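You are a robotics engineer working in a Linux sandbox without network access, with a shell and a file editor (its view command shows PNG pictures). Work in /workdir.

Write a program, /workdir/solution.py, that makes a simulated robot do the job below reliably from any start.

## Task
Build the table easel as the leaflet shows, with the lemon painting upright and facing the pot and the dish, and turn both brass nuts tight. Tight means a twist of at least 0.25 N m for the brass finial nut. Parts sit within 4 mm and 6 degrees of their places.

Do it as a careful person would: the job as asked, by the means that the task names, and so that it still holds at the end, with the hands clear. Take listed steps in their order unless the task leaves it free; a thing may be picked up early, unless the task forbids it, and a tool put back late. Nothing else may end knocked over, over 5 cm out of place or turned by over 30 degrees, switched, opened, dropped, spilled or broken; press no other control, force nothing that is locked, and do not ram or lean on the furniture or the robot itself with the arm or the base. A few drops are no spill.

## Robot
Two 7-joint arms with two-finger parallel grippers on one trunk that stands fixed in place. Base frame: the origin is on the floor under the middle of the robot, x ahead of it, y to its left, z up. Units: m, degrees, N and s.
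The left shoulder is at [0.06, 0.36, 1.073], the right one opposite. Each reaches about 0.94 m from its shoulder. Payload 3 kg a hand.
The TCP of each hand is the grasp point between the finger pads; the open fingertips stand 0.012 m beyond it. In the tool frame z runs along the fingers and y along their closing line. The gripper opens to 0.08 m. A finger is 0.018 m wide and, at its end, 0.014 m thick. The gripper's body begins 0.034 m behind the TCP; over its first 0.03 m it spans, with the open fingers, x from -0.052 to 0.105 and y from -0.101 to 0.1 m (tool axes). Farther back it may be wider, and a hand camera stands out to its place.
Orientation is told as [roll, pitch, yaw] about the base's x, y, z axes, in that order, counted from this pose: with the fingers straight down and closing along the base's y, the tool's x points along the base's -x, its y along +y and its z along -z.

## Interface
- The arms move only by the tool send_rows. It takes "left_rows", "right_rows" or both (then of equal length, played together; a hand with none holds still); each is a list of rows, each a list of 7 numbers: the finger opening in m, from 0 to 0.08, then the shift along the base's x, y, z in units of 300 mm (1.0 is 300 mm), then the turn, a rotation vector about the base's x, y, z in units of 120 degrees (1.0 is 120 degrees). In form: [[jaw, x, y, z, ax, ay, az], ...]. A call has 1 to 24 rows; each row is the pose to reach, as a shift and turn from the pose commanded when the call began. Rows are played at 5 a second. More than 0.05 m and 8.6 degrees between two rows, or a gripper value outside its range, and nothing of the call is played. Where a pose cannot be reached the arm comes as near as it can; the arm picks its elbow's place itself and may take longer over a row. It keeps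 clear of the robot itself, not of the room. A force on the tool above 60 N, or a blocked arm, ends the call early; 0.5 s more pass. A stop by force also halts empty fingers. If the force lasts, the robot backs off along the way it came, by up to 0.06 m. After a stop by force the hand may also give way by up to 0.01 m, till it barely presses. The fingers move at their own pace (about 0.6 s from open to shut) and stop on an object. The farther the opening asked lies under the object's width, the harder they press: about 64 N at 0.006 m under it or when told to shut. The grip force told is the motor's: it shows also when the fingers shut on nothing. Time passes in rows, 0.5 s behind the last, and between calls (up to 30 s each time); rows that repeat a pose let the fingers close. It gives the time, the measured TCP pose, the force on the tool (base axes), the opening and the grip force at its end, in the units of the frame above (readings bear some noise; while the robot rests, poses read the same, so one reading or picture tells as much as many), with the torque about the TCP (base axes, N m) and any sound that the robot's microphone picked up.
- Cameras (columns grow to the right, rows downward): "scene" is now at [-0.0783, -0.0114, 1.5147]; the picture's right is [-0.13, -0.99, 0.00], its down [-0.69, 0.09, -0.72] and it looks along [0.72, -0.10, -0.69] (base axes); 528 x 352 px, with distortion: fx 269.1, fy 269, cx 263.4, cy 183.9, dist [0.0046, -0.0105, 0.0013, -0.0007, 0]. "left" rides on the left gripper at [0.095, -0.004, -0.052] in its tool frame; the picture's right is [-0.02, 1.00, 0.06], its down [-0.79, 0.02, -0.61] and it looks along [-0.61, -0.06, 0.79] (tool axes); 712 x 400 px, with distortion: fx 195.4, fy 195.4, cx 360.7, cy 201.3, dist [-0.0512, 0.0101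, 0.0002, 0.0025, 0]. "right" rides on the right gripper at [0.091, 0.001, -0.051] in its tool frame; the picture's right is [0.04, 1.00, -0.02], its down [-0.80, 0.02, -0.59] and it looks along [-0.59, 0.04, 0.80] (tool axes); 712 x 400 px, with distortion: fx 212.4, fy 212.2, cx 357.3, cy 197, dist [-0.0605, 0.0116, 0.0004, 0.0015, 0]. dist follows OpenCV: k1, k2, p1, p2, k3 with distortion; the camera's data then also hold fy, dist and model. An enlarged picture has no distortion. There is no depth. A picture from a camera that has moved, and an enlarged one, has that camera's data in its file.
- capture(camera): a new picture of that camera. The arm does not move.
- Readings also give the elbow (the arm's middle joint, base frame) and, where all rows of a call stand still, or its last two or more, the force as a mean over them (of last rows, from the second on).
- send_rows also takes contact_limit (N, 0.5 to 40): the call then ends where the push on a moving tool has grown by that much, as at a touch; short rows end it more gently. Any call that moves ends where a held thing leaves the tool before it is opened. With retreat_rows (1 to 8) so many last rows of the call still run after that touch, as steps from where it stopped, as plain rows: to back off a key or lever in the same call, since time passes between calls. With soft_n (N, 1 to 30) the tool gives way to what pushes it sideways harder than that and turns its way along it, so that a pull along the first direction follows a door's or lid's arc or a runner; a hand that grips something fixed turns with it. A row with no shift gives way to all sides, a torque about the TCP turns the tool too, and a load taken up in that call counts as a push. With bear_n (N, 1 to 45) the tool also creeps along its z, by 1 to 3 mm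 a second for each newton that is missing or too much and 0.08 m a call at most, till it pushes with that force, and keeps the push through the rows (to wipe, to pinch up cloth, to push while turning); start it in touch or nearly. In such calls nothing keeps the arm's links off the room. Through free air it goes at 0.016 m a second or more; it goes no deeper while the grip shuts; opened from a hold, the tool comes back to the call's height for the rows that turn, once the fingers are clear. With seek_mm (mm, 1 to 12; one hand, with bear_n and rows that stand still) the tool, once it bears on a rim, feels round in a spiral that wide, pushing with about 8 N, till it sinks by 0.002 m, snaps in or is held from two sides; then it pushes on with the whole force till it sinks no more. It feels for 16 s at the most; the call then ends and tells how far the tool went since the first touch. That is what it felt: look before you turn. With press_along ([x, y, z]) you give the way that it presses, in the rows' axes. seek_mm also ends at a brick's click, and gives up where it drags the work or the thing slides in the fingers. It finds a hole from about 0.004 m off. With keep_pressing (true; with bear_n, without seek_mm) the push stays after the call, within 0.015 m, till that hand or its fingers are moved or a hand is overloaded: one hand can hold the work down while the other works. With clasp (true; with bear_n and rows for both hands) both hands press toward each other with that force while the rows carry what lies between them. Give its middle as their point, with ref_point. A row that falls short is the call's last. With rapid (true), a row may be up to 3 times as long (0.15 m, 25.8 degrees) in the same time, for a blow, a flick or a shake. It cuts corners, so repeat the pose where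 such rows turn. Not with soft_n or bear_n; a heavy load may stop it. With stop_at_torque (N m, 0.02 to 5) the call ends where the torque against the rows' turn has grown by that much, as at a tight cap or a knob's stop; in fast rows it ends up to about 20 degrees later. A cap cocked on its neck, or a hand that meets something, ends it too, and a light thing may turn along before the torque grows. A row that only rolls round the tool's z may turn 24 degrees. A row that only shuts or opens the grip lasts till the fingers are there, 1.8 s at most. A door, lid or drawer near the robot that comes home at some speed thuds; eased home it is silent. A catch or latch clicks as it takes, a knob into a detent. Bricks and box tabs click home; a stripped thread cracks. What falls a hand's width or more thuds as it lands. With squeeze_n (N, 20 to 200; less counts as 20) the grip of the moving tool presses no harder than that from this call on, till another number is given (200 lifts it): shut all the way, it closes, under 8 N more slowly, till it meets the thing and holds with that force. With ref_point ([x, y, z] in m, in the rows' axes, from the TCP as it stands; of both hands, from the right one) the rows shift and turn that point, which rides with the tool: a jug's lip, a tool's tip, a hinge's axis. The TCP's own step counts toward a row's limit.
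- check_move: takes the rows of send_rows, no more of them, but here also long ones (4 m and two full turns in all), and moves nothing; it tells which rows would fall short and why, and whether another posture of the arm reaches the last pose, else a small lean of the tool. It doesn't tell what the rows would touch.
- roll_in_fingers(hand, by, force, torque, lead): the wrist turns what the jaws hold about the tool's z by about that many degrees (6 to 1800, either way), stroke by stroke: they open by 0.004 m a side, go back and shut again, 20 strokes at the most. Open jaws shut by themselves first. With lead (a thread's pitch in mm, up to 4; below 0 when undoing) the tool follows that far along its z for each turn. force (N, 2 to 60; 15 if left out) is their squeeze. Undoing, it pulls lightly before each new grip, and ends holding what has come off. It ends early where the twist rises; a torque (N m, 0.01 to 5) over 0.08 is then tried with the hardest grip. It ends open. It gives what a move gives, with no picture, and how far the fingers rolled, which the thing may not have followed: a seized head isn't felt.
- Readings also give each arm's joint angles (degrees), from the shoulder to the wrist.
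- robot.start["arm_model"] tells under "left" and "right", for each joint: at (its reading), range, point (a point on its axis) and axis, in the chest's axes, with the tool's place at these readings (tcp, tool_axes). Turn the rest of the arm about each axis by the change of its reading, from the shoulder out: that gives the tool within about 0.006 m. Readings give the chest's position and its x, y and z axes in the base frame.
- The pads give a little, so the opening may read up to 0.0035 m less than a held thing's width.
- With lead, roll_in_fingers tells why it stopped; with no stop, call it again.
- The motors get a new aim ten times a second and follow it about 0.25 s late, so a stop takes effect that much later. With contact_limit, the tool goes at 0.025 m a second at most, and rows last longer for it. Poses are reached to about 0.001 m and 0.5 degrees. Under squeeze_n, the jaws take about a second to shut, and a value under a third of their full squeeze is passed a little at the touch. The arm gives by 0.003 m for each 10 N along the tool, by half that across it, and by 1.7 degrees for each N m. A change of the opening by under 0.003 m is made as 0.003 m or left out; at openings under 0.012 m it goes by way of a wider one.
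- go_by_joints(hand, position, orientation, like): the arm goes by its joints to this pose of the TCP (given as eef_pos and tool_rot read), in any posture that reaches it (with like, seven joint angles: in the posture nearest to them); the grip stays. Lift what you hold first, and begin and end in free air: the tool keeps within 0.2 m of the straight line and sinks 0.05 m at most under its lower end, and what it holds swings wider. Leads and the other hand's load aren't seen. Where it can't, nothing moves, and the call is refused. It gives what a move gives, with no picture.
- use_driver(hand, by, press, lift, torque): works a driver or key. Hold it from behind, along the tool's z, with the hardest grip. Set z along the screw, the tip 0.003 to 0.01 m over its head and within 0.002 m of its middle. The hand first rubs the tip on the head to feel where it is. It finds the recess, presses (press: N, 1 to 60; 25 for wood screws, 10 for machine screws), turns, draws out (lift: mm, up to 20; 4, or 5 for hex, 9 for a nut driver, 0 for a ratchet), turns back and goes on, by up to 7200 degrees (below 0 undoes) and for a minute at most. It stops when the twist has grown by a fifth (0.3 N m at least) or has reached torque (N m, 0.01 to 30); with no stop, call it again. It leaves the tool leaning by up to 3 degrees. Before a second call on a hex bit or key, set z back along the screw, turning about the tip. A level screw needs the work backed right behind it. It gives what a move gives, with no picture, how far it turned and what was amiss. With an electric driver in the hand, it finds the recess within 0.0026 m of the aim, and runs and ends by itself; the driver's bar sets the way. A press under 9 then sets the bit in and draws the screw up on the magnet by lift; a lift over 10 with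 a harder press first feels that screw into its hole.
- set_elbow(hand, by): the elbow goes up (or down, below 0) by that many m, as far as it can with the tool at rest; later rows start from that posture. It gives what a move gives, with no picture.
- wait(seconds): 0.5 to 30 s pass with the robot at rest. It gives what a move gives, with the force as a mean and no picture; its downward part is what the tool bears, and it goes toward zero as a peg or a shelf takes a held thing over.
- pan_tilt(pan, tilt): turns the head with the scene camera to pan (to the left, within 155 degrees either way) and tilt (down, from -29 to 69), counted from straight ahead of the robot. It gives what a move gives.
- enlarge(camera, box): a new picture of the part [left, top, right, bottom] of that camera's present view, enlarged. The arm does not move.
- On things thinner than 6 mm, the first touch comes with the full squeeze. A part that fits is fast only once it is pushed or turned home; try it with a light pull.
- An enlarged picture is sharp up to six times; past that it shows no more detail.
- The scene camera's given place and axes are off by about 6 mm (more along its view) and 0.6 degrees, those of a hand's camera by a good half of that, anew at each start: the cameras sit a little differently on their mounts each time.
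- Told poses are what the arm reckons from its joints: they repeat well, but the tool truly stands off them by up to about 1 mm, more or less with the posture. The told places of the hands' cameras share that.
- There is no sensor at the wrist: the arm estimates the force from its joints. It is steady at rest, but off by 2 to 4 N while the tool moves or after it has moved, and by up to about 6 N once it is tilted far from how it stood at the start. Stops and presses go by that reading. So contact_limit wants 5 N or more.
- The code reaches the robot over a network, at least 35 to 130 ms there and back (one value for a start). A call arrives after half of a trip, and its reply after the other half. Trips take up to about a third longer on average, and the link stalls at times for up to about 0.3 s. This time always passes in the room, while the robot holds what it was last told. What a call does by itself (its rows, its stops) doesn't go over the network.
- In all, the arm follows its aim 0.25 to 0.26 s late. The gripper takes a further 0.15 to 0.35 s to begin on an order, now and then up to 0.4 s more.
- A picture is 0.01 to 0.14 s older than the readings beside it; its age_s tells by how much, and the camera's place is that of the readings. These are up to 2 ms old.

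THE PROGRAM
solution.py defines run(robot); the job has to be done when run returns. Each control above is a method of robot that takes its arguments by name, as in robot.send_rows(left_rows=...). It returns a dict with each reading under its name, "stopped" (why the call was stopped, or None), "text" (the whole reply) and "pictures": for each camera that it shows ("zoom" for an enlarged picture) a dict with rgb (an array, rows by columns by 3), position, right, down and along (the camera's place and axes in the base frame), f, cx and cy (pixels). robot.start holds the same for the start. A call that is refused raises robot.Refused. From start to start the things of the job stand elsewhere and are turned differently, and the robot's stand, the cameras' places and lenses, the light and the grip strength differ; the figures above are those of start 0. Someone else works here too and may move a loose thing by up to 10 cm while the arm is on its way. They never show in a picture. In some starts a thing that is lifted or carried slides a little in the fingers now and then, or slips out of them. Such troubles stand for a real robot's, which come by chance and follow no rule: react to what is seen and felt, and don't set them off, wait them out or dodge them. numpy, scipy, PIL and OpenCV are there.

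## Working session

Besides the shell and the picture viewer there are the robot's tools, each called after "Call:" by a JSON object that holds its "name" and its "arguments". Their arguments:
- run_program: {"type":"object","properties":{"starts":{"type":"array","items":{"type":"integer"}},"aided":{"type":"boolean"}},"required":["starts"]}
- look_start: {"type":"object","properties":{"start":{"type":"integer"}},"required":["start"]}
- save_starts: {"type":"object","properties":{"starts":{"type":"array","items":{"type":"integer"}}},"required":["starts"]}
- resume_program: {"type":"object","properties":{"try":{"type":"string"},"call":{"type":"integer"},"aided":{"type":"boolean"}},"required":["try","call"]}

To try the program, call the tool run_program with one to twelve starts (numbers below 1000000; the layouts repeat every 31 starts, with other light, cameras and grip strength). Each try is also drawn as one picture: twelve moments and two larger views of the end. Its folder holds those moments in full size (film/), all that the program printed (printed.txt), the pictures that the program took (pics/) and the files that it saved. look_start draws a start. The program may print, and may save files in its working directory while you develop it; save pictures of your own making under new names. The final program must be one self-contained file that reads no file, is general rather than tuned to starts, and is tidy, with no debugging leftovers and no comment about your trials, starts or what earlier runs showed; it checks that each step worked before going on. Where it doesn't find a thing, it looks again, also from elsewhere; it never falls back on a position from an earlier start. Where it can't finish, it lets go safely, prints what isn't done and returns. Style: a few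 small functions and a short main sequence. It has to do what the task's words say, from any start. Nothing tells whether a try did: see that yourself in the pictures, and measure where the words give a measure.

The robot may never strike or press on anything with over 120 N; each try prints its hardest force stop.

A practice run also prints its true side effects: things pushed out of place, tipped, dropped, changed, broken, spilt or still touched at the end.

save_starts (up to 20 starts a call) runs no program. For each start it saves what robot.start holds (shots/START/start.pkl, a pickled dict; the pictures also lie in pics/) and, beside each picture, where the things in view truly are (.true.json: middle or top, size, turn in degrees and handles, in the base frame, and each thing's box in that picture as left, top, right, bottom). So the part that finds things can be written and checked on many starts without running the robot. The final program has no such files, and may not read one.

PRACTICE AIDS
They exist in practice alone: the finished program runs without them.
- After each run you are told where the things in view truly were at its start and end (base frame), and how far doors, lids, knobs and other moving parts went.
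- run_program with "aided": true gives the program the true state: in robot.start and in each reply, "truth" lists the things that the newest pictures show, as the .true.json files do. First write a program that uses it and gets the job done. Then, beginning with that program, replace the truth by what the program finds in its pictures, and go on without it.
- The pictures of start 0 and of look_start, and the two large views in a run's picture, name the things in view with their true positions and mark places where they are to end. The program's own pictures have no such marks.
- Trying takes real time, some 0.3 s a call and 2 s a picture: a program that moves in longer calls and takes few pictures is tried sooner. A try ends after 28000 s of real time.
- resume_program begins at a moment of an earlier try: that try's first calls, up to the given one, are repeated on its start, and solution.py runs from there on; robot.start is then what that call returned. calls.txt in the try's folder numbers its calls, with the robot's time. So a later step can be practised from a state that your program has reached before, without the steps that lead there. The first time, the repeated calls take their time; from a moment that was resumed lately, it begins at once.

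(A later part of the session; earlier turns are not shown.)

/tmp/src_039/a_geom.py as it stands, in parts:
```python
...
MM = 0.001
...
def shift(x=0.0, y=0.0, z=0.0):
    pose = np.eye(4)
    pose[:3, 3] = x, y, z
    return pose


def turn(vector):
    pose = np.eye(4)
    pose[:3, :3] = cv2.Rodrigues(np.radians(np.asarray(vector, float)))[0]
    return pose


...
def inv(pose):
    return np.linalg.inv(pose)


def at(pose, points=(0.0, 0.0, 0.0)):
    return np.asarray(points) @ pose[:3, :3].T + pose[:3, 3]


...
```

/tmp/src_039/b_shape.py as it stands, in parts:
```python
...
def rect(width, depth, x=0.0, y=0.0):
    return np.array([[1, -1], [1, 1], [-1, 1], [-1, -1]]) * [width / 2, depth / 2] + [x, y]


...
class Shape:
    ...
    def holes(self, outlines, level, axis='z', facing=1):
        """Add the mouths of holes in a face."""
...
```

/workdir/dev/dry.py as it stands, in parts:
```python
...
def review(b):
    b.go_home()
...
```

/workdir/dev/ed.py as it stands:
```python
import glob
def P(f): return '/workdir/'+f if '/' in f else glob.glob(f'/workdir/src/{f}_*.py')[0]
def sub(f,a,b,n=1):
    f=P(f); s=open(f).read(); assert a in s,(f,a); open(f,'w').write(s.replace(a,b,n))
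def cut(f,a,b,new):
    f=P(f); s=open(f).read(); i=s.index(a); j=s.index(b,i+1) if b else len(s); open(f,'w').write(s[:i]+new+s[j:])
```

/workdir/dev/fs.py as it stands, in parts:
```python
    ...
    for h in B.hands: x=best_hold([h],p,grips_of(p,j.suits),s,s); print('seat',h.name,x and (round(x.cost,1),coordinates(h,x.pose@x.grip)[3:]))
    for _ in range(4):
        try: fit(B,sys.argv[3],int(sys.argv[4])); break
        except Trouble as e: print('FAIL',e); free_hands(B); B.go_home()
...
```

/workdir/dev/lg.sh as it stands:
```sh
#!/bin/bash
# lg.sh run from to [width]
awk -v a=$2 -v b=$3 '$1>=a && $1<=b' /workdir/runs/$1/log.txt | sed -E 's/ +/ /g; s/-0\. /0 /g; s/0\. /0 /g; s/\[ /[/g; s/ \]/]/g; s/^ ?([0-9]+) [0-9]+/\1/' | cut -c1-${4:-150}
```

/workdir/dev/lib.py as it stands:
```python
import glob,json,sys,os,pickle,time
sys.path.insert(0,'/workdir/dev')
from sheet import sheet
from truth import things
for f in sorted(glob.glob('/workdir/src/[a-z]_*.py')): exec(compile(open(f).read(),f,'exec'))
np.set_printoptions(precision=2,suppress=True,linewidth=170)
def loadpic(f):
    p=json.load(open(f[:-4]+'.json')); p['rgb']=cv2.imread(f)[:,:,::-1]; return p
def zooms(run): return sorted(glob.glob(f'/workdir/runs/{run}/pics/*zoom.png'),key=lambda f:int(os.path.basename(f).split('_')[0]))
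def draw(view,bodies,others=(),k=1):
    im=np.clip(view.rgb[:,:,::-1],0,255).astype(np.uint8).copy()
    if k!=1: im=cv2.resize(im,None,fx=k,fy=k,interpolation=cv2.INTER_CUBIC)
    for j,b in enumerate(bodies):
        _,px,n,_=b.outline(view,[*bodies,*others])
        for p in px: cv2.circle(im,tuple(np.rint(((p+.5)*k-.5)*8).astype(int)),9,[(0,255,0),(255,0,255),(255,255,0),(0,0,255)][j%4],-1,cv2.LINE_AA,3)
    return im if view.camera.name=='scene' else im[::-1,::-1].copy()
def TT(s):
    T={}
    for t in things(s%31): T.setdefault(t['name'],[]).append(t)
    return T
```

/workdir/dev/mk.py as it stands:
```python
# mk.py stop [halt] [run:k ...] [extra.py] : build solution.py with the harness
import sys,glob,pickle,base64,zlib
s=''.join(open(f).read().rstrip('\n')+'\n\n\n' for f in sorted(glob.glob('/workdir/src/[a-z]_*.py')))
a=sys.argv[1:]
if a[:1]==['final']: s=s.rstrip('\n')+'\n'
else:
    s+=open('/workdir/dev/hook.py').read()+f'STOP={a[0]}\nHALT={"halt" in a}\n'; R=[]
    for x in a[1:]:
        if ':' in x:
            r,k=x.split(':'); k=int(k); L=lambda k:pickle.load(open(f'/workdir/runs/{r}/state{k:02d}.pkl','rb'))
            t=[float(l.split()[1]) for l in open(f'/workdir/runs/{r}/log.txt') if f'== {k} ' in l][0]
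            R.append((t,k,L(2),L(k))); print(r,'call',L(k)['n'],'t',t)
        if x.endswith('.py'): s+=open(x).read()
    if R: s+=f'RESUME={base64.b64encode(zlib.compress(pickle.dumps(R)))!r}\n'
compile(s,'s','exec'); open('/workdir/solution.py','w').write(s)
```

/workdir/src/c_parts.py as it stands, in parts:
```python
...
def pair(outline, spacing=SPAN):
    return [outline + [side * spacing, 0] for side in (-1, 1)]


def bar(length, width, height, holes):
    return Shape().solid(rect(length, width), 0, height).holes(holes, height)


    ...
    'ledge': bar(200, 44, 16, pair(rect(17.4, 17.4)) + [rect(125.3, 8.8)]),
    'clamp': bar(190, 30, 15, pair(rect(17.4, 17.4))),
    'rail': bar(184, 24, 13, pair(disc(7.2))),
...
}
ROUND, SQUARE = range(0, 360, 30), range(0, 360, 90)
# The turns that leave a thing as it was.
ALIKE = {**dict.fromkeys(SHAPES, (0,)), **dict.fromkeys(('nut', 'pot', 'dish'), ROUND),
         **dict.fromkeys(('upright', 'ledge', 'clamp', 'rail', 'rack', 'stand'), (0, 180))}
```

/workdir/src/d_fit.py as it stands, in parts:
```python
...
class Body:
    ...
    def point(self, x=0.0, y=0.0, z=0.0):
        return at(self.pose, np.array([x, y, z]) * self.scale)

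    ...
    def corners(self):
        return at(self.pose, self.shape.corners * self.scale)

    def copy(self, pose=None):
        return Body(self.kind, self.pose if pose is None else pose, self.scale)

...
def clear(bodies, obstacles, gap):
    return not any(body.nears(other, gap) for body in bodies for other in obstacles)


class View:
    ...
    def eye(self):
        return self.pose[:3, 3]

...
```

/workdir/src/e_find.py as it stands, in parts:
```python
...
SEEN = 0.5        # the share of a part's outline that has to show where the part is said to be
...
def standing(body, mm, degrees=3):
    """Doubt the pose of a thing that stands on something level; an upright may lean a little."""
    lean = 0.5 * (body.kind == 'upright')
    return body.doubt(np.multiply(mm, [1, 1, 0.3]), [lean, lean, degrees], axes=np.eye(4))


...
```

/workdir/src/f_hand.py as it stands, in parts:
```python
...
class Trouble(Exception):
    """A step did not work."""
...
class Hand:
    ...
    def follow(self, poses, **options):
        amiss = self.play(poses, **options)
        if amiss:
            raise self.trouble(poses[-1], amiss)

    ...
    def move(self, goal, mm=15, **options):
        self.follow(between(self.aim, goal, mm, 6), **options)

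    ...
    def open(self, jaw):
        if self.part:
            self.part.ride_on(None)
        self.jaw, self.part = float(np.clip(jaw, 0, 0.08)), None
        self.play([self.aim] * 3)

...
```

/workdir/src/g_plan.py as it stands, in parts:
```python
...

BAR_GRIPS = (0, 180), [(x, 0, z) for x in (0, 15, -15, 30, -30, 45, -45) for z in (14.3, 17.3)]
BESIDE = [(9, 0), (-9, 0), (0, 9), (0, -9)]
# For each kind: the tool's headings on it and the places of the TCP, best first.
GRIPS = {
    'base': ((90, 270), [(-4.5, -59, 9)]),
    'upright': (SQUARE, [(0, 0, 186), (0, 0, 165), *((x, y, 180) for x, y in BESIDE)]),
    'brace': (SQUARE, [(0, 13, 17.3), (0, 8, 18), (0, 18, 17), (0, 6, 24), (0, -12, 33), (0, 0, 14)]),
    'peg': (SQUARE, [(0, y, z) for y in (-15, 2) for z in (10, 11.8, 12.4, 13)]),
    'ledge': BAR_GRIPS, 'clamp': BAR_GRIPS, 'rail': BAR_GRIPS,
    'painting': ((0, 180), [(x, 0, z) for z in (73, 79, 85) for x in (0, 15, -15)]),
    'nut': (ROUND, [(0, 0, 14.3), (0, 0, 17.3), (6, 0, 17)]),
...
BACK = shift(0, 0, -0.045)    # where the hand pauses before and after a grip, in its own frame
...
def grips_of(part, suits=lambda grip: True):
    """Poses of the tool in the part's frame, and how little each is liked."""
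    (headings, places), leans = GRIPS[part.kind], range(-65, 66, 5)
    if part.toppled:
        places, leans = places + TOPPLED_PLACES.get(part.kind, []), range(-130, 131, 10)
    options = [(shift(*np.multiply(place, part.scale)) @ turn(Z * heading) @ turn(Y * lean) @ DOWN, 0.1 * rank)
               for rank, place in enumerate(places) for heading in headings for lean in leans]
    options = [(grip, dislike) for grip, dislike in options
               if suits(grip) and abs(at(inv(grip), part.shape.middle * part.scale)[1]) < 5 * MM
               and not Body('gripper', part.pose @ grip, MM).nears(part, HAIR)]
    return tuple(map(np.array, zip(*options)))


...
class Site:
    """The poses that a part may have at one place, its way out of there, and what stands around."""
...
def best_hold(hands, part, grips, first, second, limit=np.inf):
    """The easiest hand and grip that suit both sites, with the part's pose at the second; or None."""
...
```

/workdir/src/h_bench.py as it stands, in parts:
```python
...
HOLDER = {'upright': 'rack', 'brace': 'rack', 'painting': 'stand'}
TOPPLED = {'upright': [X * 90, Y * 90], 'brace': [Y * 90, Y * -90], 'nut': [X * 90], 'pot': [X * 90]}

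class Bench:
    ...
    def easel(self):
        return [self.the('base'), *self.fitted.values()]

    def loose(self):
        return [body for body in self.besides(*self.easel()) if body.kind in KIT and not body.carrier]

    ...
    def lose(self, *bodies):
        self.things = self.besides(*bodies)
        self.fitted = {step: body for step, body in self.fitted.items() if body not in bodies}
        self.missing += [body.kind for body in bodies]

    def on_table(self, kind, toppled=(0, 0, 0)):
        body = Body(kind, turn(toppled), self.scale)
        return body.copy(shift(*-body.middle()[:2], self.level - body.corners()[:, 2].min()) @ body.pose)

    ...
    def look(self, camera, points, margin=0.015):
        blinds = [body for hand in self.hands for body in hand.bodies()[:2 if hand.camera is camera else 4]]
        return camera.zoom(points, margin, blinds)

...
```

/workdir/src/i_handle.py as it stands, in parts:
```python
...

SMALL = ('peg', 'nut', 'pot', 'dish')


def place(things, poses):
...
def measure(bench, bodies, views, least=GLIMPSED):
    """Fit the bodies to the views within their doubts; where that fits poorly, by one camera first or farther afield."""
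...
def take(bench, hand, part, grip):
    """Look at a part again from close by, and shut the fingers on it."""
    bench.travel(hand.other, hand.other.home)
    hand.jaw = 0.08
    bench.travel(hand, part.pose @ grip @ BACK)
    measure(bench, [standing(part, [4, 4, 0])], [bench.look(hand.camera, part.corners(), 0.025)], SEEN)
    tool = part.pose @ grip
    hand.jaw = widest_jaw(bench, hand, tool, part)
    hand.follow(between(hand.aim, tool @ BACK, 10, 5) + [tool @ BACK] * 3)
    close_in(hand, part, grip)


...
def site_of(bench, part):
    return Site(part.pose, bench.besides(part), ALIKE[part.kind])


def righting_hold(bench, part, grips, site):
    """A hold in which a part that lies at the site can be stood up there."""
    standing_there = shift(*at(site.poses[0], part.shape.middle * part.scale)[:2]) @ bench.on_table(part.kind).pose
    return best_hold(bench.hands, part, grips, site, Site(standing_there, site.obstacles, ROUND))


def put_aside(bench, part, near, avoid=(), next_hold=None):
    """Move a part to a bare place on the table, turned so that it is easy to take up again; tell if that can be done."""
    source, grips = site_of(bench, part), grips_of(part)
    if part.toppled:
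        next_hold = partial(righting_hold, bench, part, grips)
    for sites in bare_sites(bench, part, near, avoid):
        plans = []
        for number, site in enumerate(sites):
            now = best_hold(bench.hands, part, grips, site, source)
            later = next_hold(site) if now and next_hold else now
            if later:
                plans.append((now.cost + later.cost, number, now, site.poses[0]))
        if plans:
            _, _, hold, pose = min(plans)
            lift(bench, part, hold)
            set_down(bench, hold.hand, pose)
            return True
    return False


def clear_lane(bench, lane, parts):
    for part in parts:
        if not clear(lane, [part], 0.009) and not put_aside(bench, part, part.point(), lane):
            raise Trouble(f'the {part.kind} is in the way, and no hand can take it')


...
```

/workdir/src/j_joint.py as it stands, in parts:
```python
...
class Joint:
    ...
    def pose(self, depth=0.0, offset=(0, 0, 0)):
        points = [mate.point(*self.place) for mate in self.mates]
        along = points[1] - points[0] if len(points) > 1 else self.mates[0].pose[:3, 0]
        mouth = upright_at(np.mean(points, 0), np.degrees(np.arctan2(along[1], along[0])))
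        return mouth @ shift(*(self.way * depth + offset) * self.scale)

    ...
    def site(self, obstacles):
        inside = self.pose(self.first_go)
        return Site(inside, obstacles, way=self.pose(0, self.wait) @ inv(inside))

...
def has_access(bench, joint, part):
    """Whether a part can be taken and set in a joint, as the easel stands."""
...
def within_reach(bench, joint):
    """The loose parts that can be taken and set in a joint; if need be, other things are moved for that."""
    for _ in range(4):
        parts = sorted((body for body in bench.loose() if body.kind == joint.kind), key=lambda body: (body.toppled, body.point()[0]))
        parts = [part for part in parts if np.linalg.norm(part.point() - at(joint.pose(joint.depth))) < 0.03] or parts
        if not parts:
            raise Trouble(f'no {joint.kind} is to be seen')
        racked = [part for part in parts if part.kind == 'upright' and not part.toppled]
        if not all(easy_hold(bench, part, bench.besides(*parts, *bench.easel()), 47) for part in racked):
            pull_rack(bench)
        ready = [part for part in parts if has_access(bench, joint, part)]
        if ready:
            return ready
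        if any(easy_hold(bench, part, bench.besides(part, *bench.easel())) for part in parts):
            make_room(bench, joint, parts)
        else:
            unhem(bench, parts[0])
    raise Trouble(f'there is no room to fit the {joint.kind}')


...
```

```bash
cd /workdir/dev; cp -r ../src /tmp/src_bak3; cat > e.py <<'EOF'
from ed import *
sub('c',"'clamp': bar(190, 30, 15, pair(rect(17.4, 17.4))),","'clamp': bar(190, 30, 15, pair(rect(17.4, 17.4))).holes([rect(125.3, 8.8)], 0, 'z', -1),")
sub('c',"ROUND, SQUARE =","BARS = ('ledge', 'clamp', 'rail')\nROUND, SQUARE =")
sub('c',"('upright', 'ledge', 'clamp', 'rail', 'rack', 'stand')","(*BARS, 'upright', 'rack', 'stand')")
sub('h',"'nut': [X * 90], 'pot': [X * 90]}","**dict.fromkeys((*BARS, 'nut', 'pot'), [X * 90])}")
sub('g',"BAR_GRIPS = (0, 180), [(x, 0, z) for x in (0, 15, -15, 30, -30, 45, -45) for z in (14.3, 17.3)]\n","")
sub('g',"    'ledge': BAR_GRIPS, 'clamp': BAR_GRIPS, 'rail': BAR_GRIPS,\n","    **dict.fromkeys(BARS, ((0, 180), [(x, 0, z) for x in (0, 15, -15, 30, -30, 45, -45) for z in (14.3, 17.3)])),\n")
sub('g',"""    (headings, places), leans = GRIPS[part.kind], range(-65, 66, 5)
    if part.toppled:
""","""    (headings, places), leans, frame = GRIPS[part.kind], range(-65, 66, 5), np.eye(4)
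    if part.toppled and part.kind in BARS:
        frame = shift(*(part.shape.middle + Y * (part.shape.corners[:, 1].max() - 13)) * part.scale) @ turn(X * -90)
    elif part.toppled:
""")
sub('g',"[(shift(*np.multiply(place, part.scale)) @","[(frame @ shift(*np.multiply(place, part.scale)) @")
sub('i','''    """A hold in which a part that lies at the site can be stood up there."""
''','''    """A hold in which a part that lies at the site can be stood up there, or a bar tipped over."""
    if part.kind in BARS:
        flat = part.copy(site.poses[0] @ shift(0, 0.003, -0.035))
        return best_hold(bench.hands, part, grips, site, Site(flat.pose, site.obstacles)) if clear([flat], site.obstacles, 0) else None
''')
sub('i','''def clear_lane(''','''def lay_flat(bench, bar):
    """Tip a bar that lies on its side over on to its face, with one finger that rises as the bar's edge does."""
    def hold():
        return righting_hold(bench, bar, grips_of(bar), site_of(bench, bar))

    if not hold() and not (put_aside(bench, bar, bar.point()) and hold()):
        raise Trouble(f'there is no room to turn the {bar.kind} over')
    _, hand, grip, _ = hold()
    take(bench, hand, bar, grip)
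    hand.open(hand.width + 0.018)
    for across, up in ((8, 0), (9, 7), (13, 0)):
        hand.move(shift(*(up * Z - across * bar.pose[:3, 2]) * MM) @ hand.aim, 3, contact_limit=15)
    hand.move(hand.aim @ BACK)
    bench.lose(bar)
    review(bench)


def clear_lane(''')
sub('j','''    for _ in range(4):
        parts = sorted(''','''    for bar in bench.loose():
        if bar.kind == joint.kind and bar.kind in BARS and bar.toppled:
            lay_flat(bench, bar)
    for _ in range(4):
        parts = sorted(''')
EOF
python e.py && python mk.py 13 061_start284:13; cat drop.py; cat fs.py
```

```text
061_start284 call 851 t 1138.0
DROPS={}
def plan_drops(B):
    r=np.random.default_rng(int(abs(B.hands[0].robot.start['left_eef_pos'][0])*1e4))
    return {int(r.choice(ks)):r.uniform(0,.03) for ks in DROPSETS}
@wrapf('lift')
def _(f,B,part,hold):
    f(B,part,hold); h=hold.hand
    if not DROPS: DROPS.update(plan_drops(B)); DROPS[0]=0
    if S.k in DROPS and part.kind==(['']*3+[k for k,_ in FRAME]+['']+[k for k,_ in MOUNT]+['']+[k for k,_ in WARE])[S.k]:
        z=DROPS.pop(S.k); h.move(shift(0,0,z)@h.aim); log('!! DROP',part.kind,round(z*1e3))
        h.robot.send_rows(**{h.name+'_rows':[[min(h.width+.005,.08),0,0,0,0,0,0]]*2+[[min(h.width+.005,.08),0,0,.02*i,0,0,0] for i in range(4)]})
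        h.note(h.robot.send_rows(**{h.name+'_rows':[[0,0,0,0,0,0,0]]*3}))
DROPSETS=[(8,9),(10,12,13),(10,12,13),(14,15),(17,18)]
# fs.py RUN K kind side : dry run of one step from a saved state
import dry,lib
from dry import *
def load(run,k):
    s=pickle.load(open(f'/workdir/runs/{run}/state{int(k):02d}.pkl','rb')); B=dry.B=Bench(R0(st))
    B.things=[Body(k,p,sc) for k,p,sc,_ in s['things']]
    for b,t in zip(B.things,s['things']):
        if t[3] is not None: b.ride_on(B.things[t[3]])
    B.fitted={k:B.things[i] for k,i in s['fitted'].items()}; B.missing=s['missing']; B.level=s['level']; B.scale=s['scale']
    for h in B.hands: h.pose=h.aim=h.home
    B.stance=(TURNED,partial(brace_strain,B.hands[1])) if int(k)<7 else (FACING,facing_strain)
    return B
if __name__=='__main__':
    B=load(*sys.argv[1:3]); p=B.the('base').pose; print('base',at(p)*1e3,yaw_of(p),'table',B.the('table').point()*1e3,yaw_of(B.the('table').pose))
    lf=lib.lift
    def lift(b,p,h): print('lift',p.kind,p.point()*1e3,h.hand.name,round(h.cost,1)); lf(b,p,h)
    lib.lift=lift
    tr=Bench.travel
    def travel(b,h,g):
        if not b.way(h,g) and h.part:
            ends=np.array([coordinates(h,h.aim),coordinates(h,g)]); print(ends*[1e3,1e3,1e3,1,1,1,1])
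            for e in ends:
              for dz in (0,.04,.08,.12,.2):
                p=tool_pose(e[:3]+dz*Z,e[3],e[4:]); bs=h.bodies(p,h.width)+[h.part.copy(p@inv(h.grip))]
                print(dz,h.strain(p).round(1),[(a.kind,o.kind,round(a.clearance(o)*1e3)) for a in bs for o in b.besides(h.part)+h.other.bodies() if a.nears(o,.018)])
            print(h.strain(np.array(stretch(ends[0]+[0,0,.12,0,0,0,0],ends[1]+[0,0,.12,0,0,0,0],40))).round(1))
        tr(b,h,g)
    Bench.travel=travel
    j=Joint(B,sys.argv[3],int(sys.argv[4])); p=[b for b in B.loose() if b.kind==j.kind][0]; s=j.site(B.besides(p))
    for h in B.hands: x=best_hold([h],p,grips_of(p,j.suits),s,s); print('seat',h.name,x and (round(x.cost,1),coordinates(h,x.pose@x.grip)[3:]))
    for _ in range(4):
        try: fit(B,sys.argv[3],int(sys.argv[4])); break
        except Trouble as e: print('FAIL',e); free_hands(B); B.go_home()
    print(*[o[:80] for o in OUT])
```

Call:
{"name": "resume_program", "arguments": {"try": "061_start284", "call": 871}}

```text
start 284: the program ran to its end; ended at 1361 s after 158 calls; force stops 0; side effects: none; picture: runs/063_start284/film.png
truly, at the start (base frame, m): easel base middle [0.675, 0.11, 0.75], turned -76.0 degrees; easel upright middle [0.777, -0.045, 0.846], turned 78.0 degrees; easel brace middle [0.722, -0.034, 0.781], turned -102.0 degrees; ledge peg middle [0.608, -0.041, 0.742], turned -111.0 degrees; easel upright middle [0.766, -0.098, 0.846], turned 78.0 degrees; easel brace middle [0.712, -0.087, 0.781], turned -102.0 degrees; ledge peg middle [0.646, -0.149, 0.742], turned 179.0 degrees; easel ledge middle [0.744, 0.367, 0.746], turned 9.0 degrees; lemon painting middle [0.576, 0.35, 0.784], turned 124.0 degrees; dark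 clamp bar middle [0.75, 0.278, 0.745], turned 12.0 degrees; easel head rail middle [0.751, 0.424, 0.744], turned 4.0 degrees; blue water pot middle [0.754, -0.166, 0.757], turned -7.0 degrees; white paint dish middle [0.752, -0.267, 0.747], turned 7.0 degrees; brass finial nut middle [0.612, -0.111, 0.744], turned -80.0 degrees; brass finial nut middle [0.684, -0.268, 0.744], turned -87.0 degrees; slotted block middle [0.576, 0.35, 0.748], turned -56.0 degrees
truly, at the end (base frame, m): easel base middle [0.621, 0.068, 0.75], turned -103.0 degrees; easel upright middle [0.628, -0.007, 0.846], turned 77.0 degrees; easel brace middle [0.662, -0.015, 0.777], turned -103.0 degrees; ledge peg middle [0.655, 0.133, 0.812], turned -103.0 degrees; easel upright middle [0.66, 0.132, 0.846], turned 77.0 degrees; ledge peg middle [0.623, -0.006, 0.812], turned -103.0 degrees; easel ledge middle [0.645, 0.062, 0.823], turned -103.0 degrees; lemon painting middle [0.645, 0.062, 0.862], turned -103.0 degrees; dark clamp bar middle [0.644, 0.062, 0.906], turned -103.0 degrees; easel head rail middle [0.755, 0.368, 0.749], turned 6.0 degrees; blue water pot middle [0.754, -0.166, 0.757], turned -7.0 degrees; white paint dish middle [0.752, -0.267, 0.747], turned 7.0 degrees; brass finial nut middle [0.612, -0.111, 0.744], turned -80.0 degrees; brass finial nut middle [0.684, -0.268, 0.744], turned -87.0 degrees; slotted block middle [0.577, 0.35, 0.748], turned -55.0 degrees
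Stopped: there is no room to slide the base. Not done: rail, nut, nut, dish, pot
```

```bash
cd /workdir/dev; ./lg.sh 063_start284 0 9999 230
```

```text
855 == 13 fit rail 0 real 858 cpu 1
866 !! TROUBLE the rail is not where it should be ['fetch', 'lift', 'take', 'measure']
866 meas | rai [2. -5.5 0 0 0 -0.2] a41
866 free_hands
877 !! TROUBLE the rail is not where it should be ['fetch', 'lift', 'take', 'measure']
877 meas | rai [0.6 -5.9 0 0 0 -0.6] a40
877 free_hands
911 review took 10 new [('rail', array([750 , 404.4, 750]), 90)] missing []
916 meas | rai [0.9 -0.3 0 0 0 -0.1] a98
918 feel left False short [0.1 0 0.1] F [0.9, 0.3, 1.3]
919 grip left rail 11.3/12.4 [0.1 13.2 6.6] [5.4 -0.1 -0.1 0] 49.2
959 review took 10 new [('rail', array([752.3, 383.7, 749.7]), 90)] missing []
959 make_room rail
959 !! TROUBLE there is no room to slide the base ['within_reach', 'make_room', 'slide_base', 'lane_to']
959 free_hands
966 meas | rai [0.6 -0.5 0 0 0 -0.3] a98
968 feel left False short [0 -0.2 -0.1] F [0.9, 1.1, -1.2]
969 grip left rail 11.3/12.4 [0 13.4 6.7] [5.6 0.1 0 0] 48.8
1009 review took 10 new [('rail', array([755. , 362.7, 750]), 90)] missing []
1009 make_room rail
1009 !! TROUBLE there is no room to slide the base ['within_reach', 'make_room', 'slide_base', 'lane_to']
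1009 END elb 0.3851 real 1041 cpu 74
```

View /workdir/runs/063_start284/film.png

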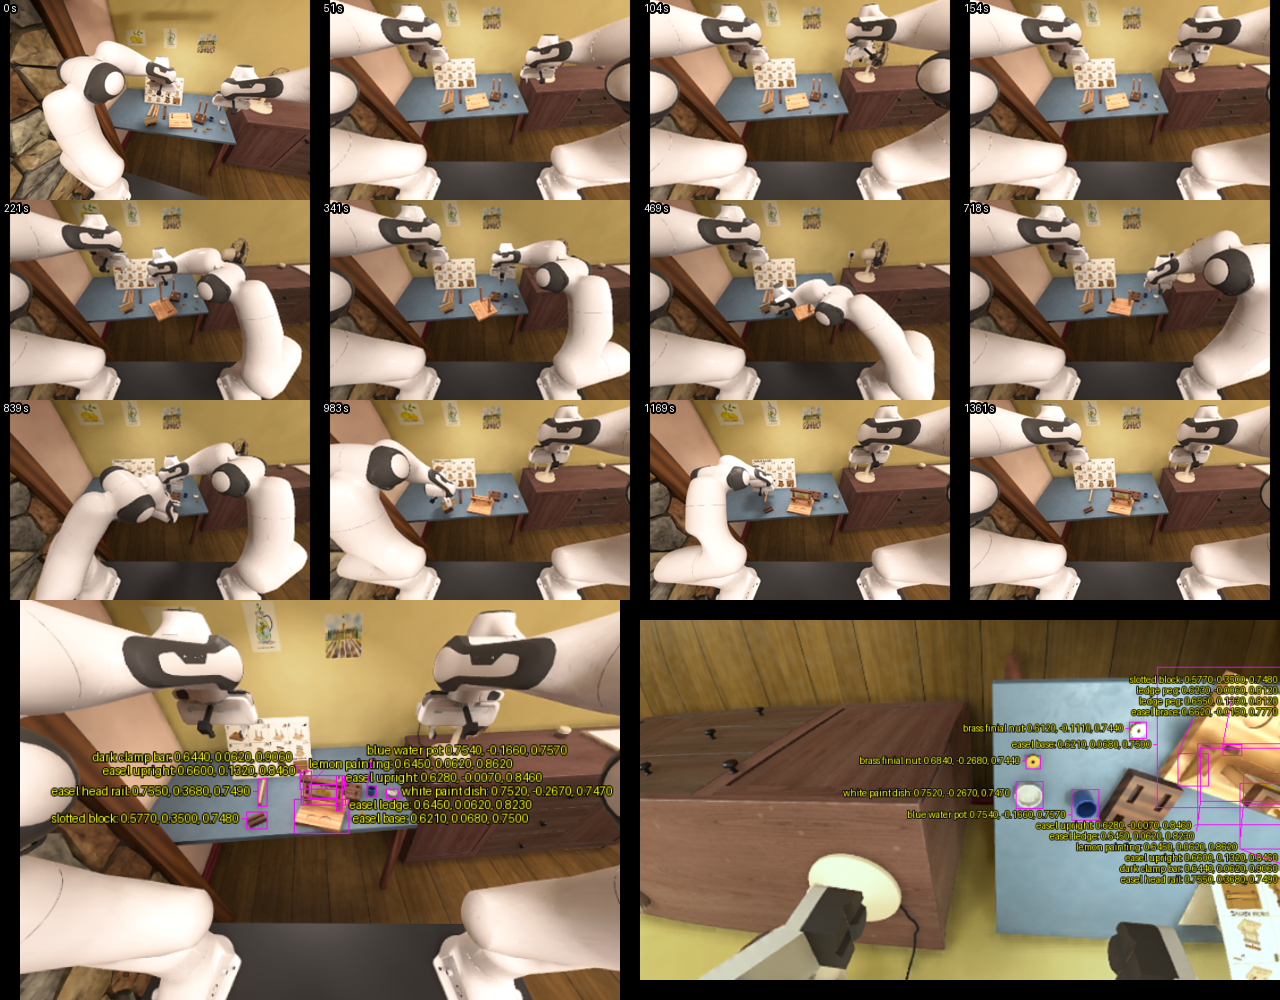

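```bash
cd /workdir/dev; cat > e.py <<'EOF'
from ed import *
cut('i','def righting_hold(','def put_aside(','''def rolled(bar, pose, degrees):
    """The pose of a bar that lies on its side, rolled toward its face about the edge that it rests on."""
    edge = shift(0, bar.shape.corners[:, 1].min() * bar.scale)
    return shift(0, 0, MM) @ pose @ edge @ turn(X * -degrees) @ inv(edge)


def righting_hold(bench, part, grips, site):
    """A hold in which a part that lies at the site can be stood up there, or a bar rolled to the brink of falling flat."""
    pose = site.poses[0]
    if part.kind in BARS:
        roomy = clear([part.copy(rolled(part, pose, 90))], site.obstacles, 0)
        return roomy and best_hold(bench.hands, part, grips, site, Site(rolled(part, pose, TIPPING), site.obstacles))
    standing_there = shift(*at(pose, part.shape.middle * part.scale)[:2]) @ bench.on_table(part.kind).pose
    return best_hold(bench.hands, part, grips, site, Site(standing_there, site.obstacles, ROUND))


''')
sub('i',"SMALL = ('peg', 'nut', 'pot', 'dish')\n","SMALL = ('peg', 'nut', 'pot', 'dish')\nTIPPING = 27    # the lean at which a bar on its side is about to fall flat\n")
cut('i','def lay_flat(','def clear_lane(','''def lay_flat(bench, bar):
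    """Lean a bar that lies on its side, loosen the grip, and ease it over on to its face."""
    def hold():
        return righting_hold(bench, bar, grips_of(bar), site_of(bench, bar))

    if not hold() and not (put_aside(bench, bar, bar.point()) and hold()):
        raise Trouble(f'there is no room to turn the {bar.kind} over')
    (_, hand, grip, leaning), onward = hold(), shift(*-0.015 * bar.pose[:3, 2])
    take(bench, hand, bar, grip)
    hand.follow([rolled(bar, bar.pose, degrees) @ hand.grip for degrees in range(0, TIPPING + 1, 3)])
    hand.open(hand.width + 0.005)
    hand.move(onward @ hand.aim, 3)
    hand.move(hand.aim @ BACK, 8)
    bench.lose(bar)
    review(bench)


''')
sub('i','(_, hand, grip, leaning), onward','(_, hand, grip, _), onward')
sub('i','''    measure(bench, [standing(part, [4, 4, 0])], [bench.look(hand.camera, part.corners(), 0.025)], SEEN)
''','''    try:
        measure(bench, [standing(part, [4, 4, 0])], [bench.look(hand.camera, part.corners(), 0.025)], SEEN)
    except Trouble:
        bench.lose(*{part} - {*bench.easel()})
        raise
''')
sub('j','''    for bar in bench.loose():
        if bar.kind == joint.kind and bar.kind in BARS and bar.toppled:
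            lay_flat(bench, bar)
''','')
sub('j','''        ready = [part for part in parts if has_access(bench, joint, part)]
        if ready:
            return ready
        if any(''','''        ready = [part for part in parts if has_access(bench, joint, part)]
        if ready:
            return ready
        if joint.kind in BARS and parts[0].toppled:
            lay_flat(bench, parts[0])
        elif any(''')
EOF
python e.py && python mk.py 13 061_start284:13
```

```text
061_start284 call 851 t 1138.0
```

Call:
{"name": "resume_program", "arguments": {"try": "061_start284", "call": 871}}

```text
start 284: the program ran to its end; ended at 1323 s after 138 calls; force stops 0; side effects: none; picture: runs/064_start284/film.png
truly, at the start (base frame, m): easel base middle [0.675, 0.11, 0.75], turned -76.0 degrees; easel upright middle [0.777, -0.045, 0.846], turned 78.0 degrees; easel brace middle [0.722, -0.034, 0.781], turned -102.0 degrees; ledge peg middle [0.608, -0.041, 0.742], turned -111.0 degrees; easel upright middle [0.766, -0.098, 0.846], turned 78.0 degrees; easel brace middle [0.712, -0.087, 0.781], turned -102.0 degrees; ledge peg middle [0.646, -0.149, 0.742], turned 179.0 degrees; easel ledge middle [0.744, 0.367, 0.746], turned 9.0 degrees; lemon painting middle [0.576, 0.35, 0.784], turned 124.0 degrees; dark clamp bar middle [0.75, 0.278, 0.745], turned 12.0 degrees; easel head rail middle [0.751, 0.424, 0.744], turned 4.0 degrees; blue water pot middle [0.754, -0.166, 0.757], turned -7.0 degrees; white paint dish middle [0.752, -0.267, 0.747], turned 7.0 degrees; brass finial nut middle [0.612, -0.111, 0.744], turned -80.0 degrees; brass finial nut middle [0.684, -0.268, 0.744], turned -87.0 degrees; slotted block middle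 [0.576, 0.35, 0.748], turned -56.0 degrees
truly, at the end (base frame, m): easel base middle [0.621, 0.068, 0.75], turned -103.0 degrees; easel upright middle [0.628, -0.007, 0.846], turned 77.0 degrees; easel brace middle [0.662, -0.015, 0.777], turned -103.0 degrees; easel upright middle [0.66, 0.132, 0.846], turned 77.0 degrees; easel brace middle [0.694, 0.124, 0.777], turned -103.0 degrees; easel ledge middle [0.645, 0.062, 0.823], turned -103.0 degrees; lemon painting middle [0.645, 0.062, 0.862], turned -103.0 degrees; dark clamp bar middle [0.644, 0.062, 0.906], turned -103.0 degrees; easel head rail middle [0.645, 0.062, 0.935], turned -103.0 degrees; blue water pot middle [0.754, -0.166, 0.757], turned -7.0 degrees; white paint dish middle [0.752, -0.267, 0.747], turned 7.0 degrees; brass finial nut middle [0.612, -0.111, 0.744], turned -80.0 degrees; parts block middle [0.748, -0.068, 0.752], turned -103.0 degrees; slotted block middle [0.577, 0.35, 0.748], turned -55.0 degrees
```

```bash
cd /workdir/dev; ./lg.sh 064_start284 0 9999 200; cat dry.py | head -60
```

```text
855 == 13 fit rail 0 real 3 cpu 0
866 !! TROUBLE the rail is not where it should be ['fetch', 'lift', 'take', 'measure']
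866 meas | rai [-0.1 -5.7 0 0 0 0.1] a40
866 free_hands
900 review took 10 new [('rail', array([749.9, 404.3, 750.1]), 90)] missing []
905 meas | rai [1.2 -0.3 0 0 0 -0.1] a98
907 feel left False short [0 -0.2 0.5] F [0.2, 0.5, 0.6]
908 grip left rail 11.3/12.4 [-0.2 12.9 6.7] [5.1 -0.1 0.1 0] 49.1
947 review took 10 new [('rail', array([750.9, 395.8, 738.4]), 0)] missing []
952 meas | rai [0.6 -0.6 0 0 0 0] a100
954 feel left False short [0 0.4 0.5] F [-1.1, 0.3, 1.1]
955 grip left rail 21.8/22.9 [0 -0.4 13.9] [5. -0.1 0.2 0] 49.1
971 meas | rai [0.7 0.2 -0.3 0 0.1 0.2] a100,90
976 meas | bas [-0.1 -0.5 -1. 0 0 -0.2] a95,0,70,73 | rai [0.1 -0.3 0.2 0 0.1 0] a95,98,75,86
976 meas | upr [0.1 0 0.2 0 0 0] a85,0,68,30 | upr [0.3 0.5 0.3 -0.1 0 0.1] a0,0,0,79
981 line [0 -0.2 0.2] [-0.3 -0.4 -0.3] [0.3 -0.2 -0.3] [0.2 0 0.1]
983 feel left True short [-0.4 0.5 -6.8] F [1.1, 0.4, 0.7]
983 advance rail from [0.2 0 2.4 0.1 -0.1 0.1] to 29 got 22.0
989 meas | bas [0.5 -0.2 0 0 0 0] a94,99,62,61 | rai [0.8 -0.4 -0.2 0 -0.1 0.2] a98,100,82,84
989 meas | upr [-0.2 0.1 0 0 0 0.1] a15,0,60,0 | upr [0.2 0.3 0 0 0 0] a0,35,0,80
989 SITS rail [0 0.5 0.1 0.1 0 0]
989 END elb 0.3851 real 121 cpu 18
import lib
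from lib import *
from s1 import NAME
class R0:
    def __init__(s,st): s.start=st
    def capture(s,camera): return s.start
    def pan_tilt(s,**k): pass
CHECK=True; OUT=[]; ROWS=[0]
def play(h,poses,**k):
    p0=h.aim
    if not len(poses): return
    for p in poses:
        assert apart(p0,p,50,8.6)<1,(step_to(p0,p)); p0=p
        w,t=h.wrist(p)
        if np.linalg.norm(w-h.shoulder)>.715 or abs(t)>164: OUT.append('!reach'); break
    if CHECK:
        hit={f'!{a.kind[:2]}-{o.kind}' for p in [*poses[::3],poses[-1]] for a in h.bodies(p,h.width)[2:] for o in B.besides(h.part) if not(h.part and o.carrier is h.part) and a.nears(o,0.001)}
        import traceback; wh='@'+'/'.join(f.name for f in traceback.extract_stack()[-5:-1]); OUT.extend(x+wh for x in hit if x+wh not in OUT[-3:])
    ROWS[0]+=len(poses)+3; h.pose=h.aim=poses[-1]
    if not h.part: h.width=h.jaw
Hand.play=play
def swing(h,p): ROWS[0]+=7; h.pose=h.aim=p
Hand.swing=swing; Hand.settle=lambda h:None
lib.sight=lambda *a:None
def shows(b,p,j,play=0): p.ride_on(None); p.pose=j.pose(j.depth); return True
lib.shows_up=shows
def feel(h,goal,newtons=7,mm=2):
    if newtons==6: h.play([shift(0,0,-.0015)@h.aim]); return True
    if h.part:
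        low=h.part.copy(goal@inv(h.grip)).corners()[:,2].min()-B.level
        if low<0: h.play(between(h.aim,shift(0,0,-low)@goal,2,2)); return True
    h.play(between(h.aim,goal,2,2)); return False
Hand.feel=feel
def shut_on(h,part,width):
    h.jaw=0;h.width=width;h.part=part;part.ride_on(h); g=h.grip
    OUT.append(f"{h.name[0].upper()}{part.kind[:2]}{tilt_of(g@DOWN):.0f}"+(f'z{g[2,3]/part.scale:.0f}x{g[0,3]/part.scale:.0f}' if part.kind=='painting' else ''))
Hand.shut_on=shut_on
Bench.look=lambda *a:None
lib.measure=lambda *a:None
def review(b):
    b.go_home()
lib.review=review
lib.FINISHES['nut']=lambda b,j,n:take_end(b,j.hands[0],b.fitted['clamp',0])
pr0=lib.pull_rack
lib.pull_rack=lambda b:(OUT.append('!pull'),pr0(b))
lf0=lib.lift
def lift0(b,p,h):
    if h.cost>6.5: OUT.append(f'!{p.kind[:2]}{h.cost:.0f}')
    lf0(b,p,h)
lib.lift=lift0
ti=lib.try_in
lib.try_in=lambda h,j,c:advance(h,j,17,22) if j.kind=='peg' else ti(h,j,c)
lib.entry_depth=lambda h,j:0
def world(s):
    T=TT(s); sc=T['easel base'][0]['size'][0]/210; z=T['easel base'][0]['centre'][2]-13*sc; B=[Body('table',shift(.5,-.48,z),MM)]
    for k,n in NAME.items():
        for t in T.get(n,[]):
            b=Body(k,upright_at(t['centre'],t['yaw']),sc); b.pose=b.frame(*-b.shape.middle); b.pose[2,3]=z+sc*{'base':26,'upright':5,'brace':30,'peg':4,'painting':4}.get(k,0); B.append(b)
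    U=[b for b in B if b.kind=='upright']; d=U[0].point()-U[1].point(); d*=-np.sign(d[1]); p=(U[0].point()+U[1].point())/2; p[2]=z
    B.append(Body('rack',upright_at(p,np.degrees(np.arctan2(d[1],d[0])))@shift(0,-33*sc),sc))
```

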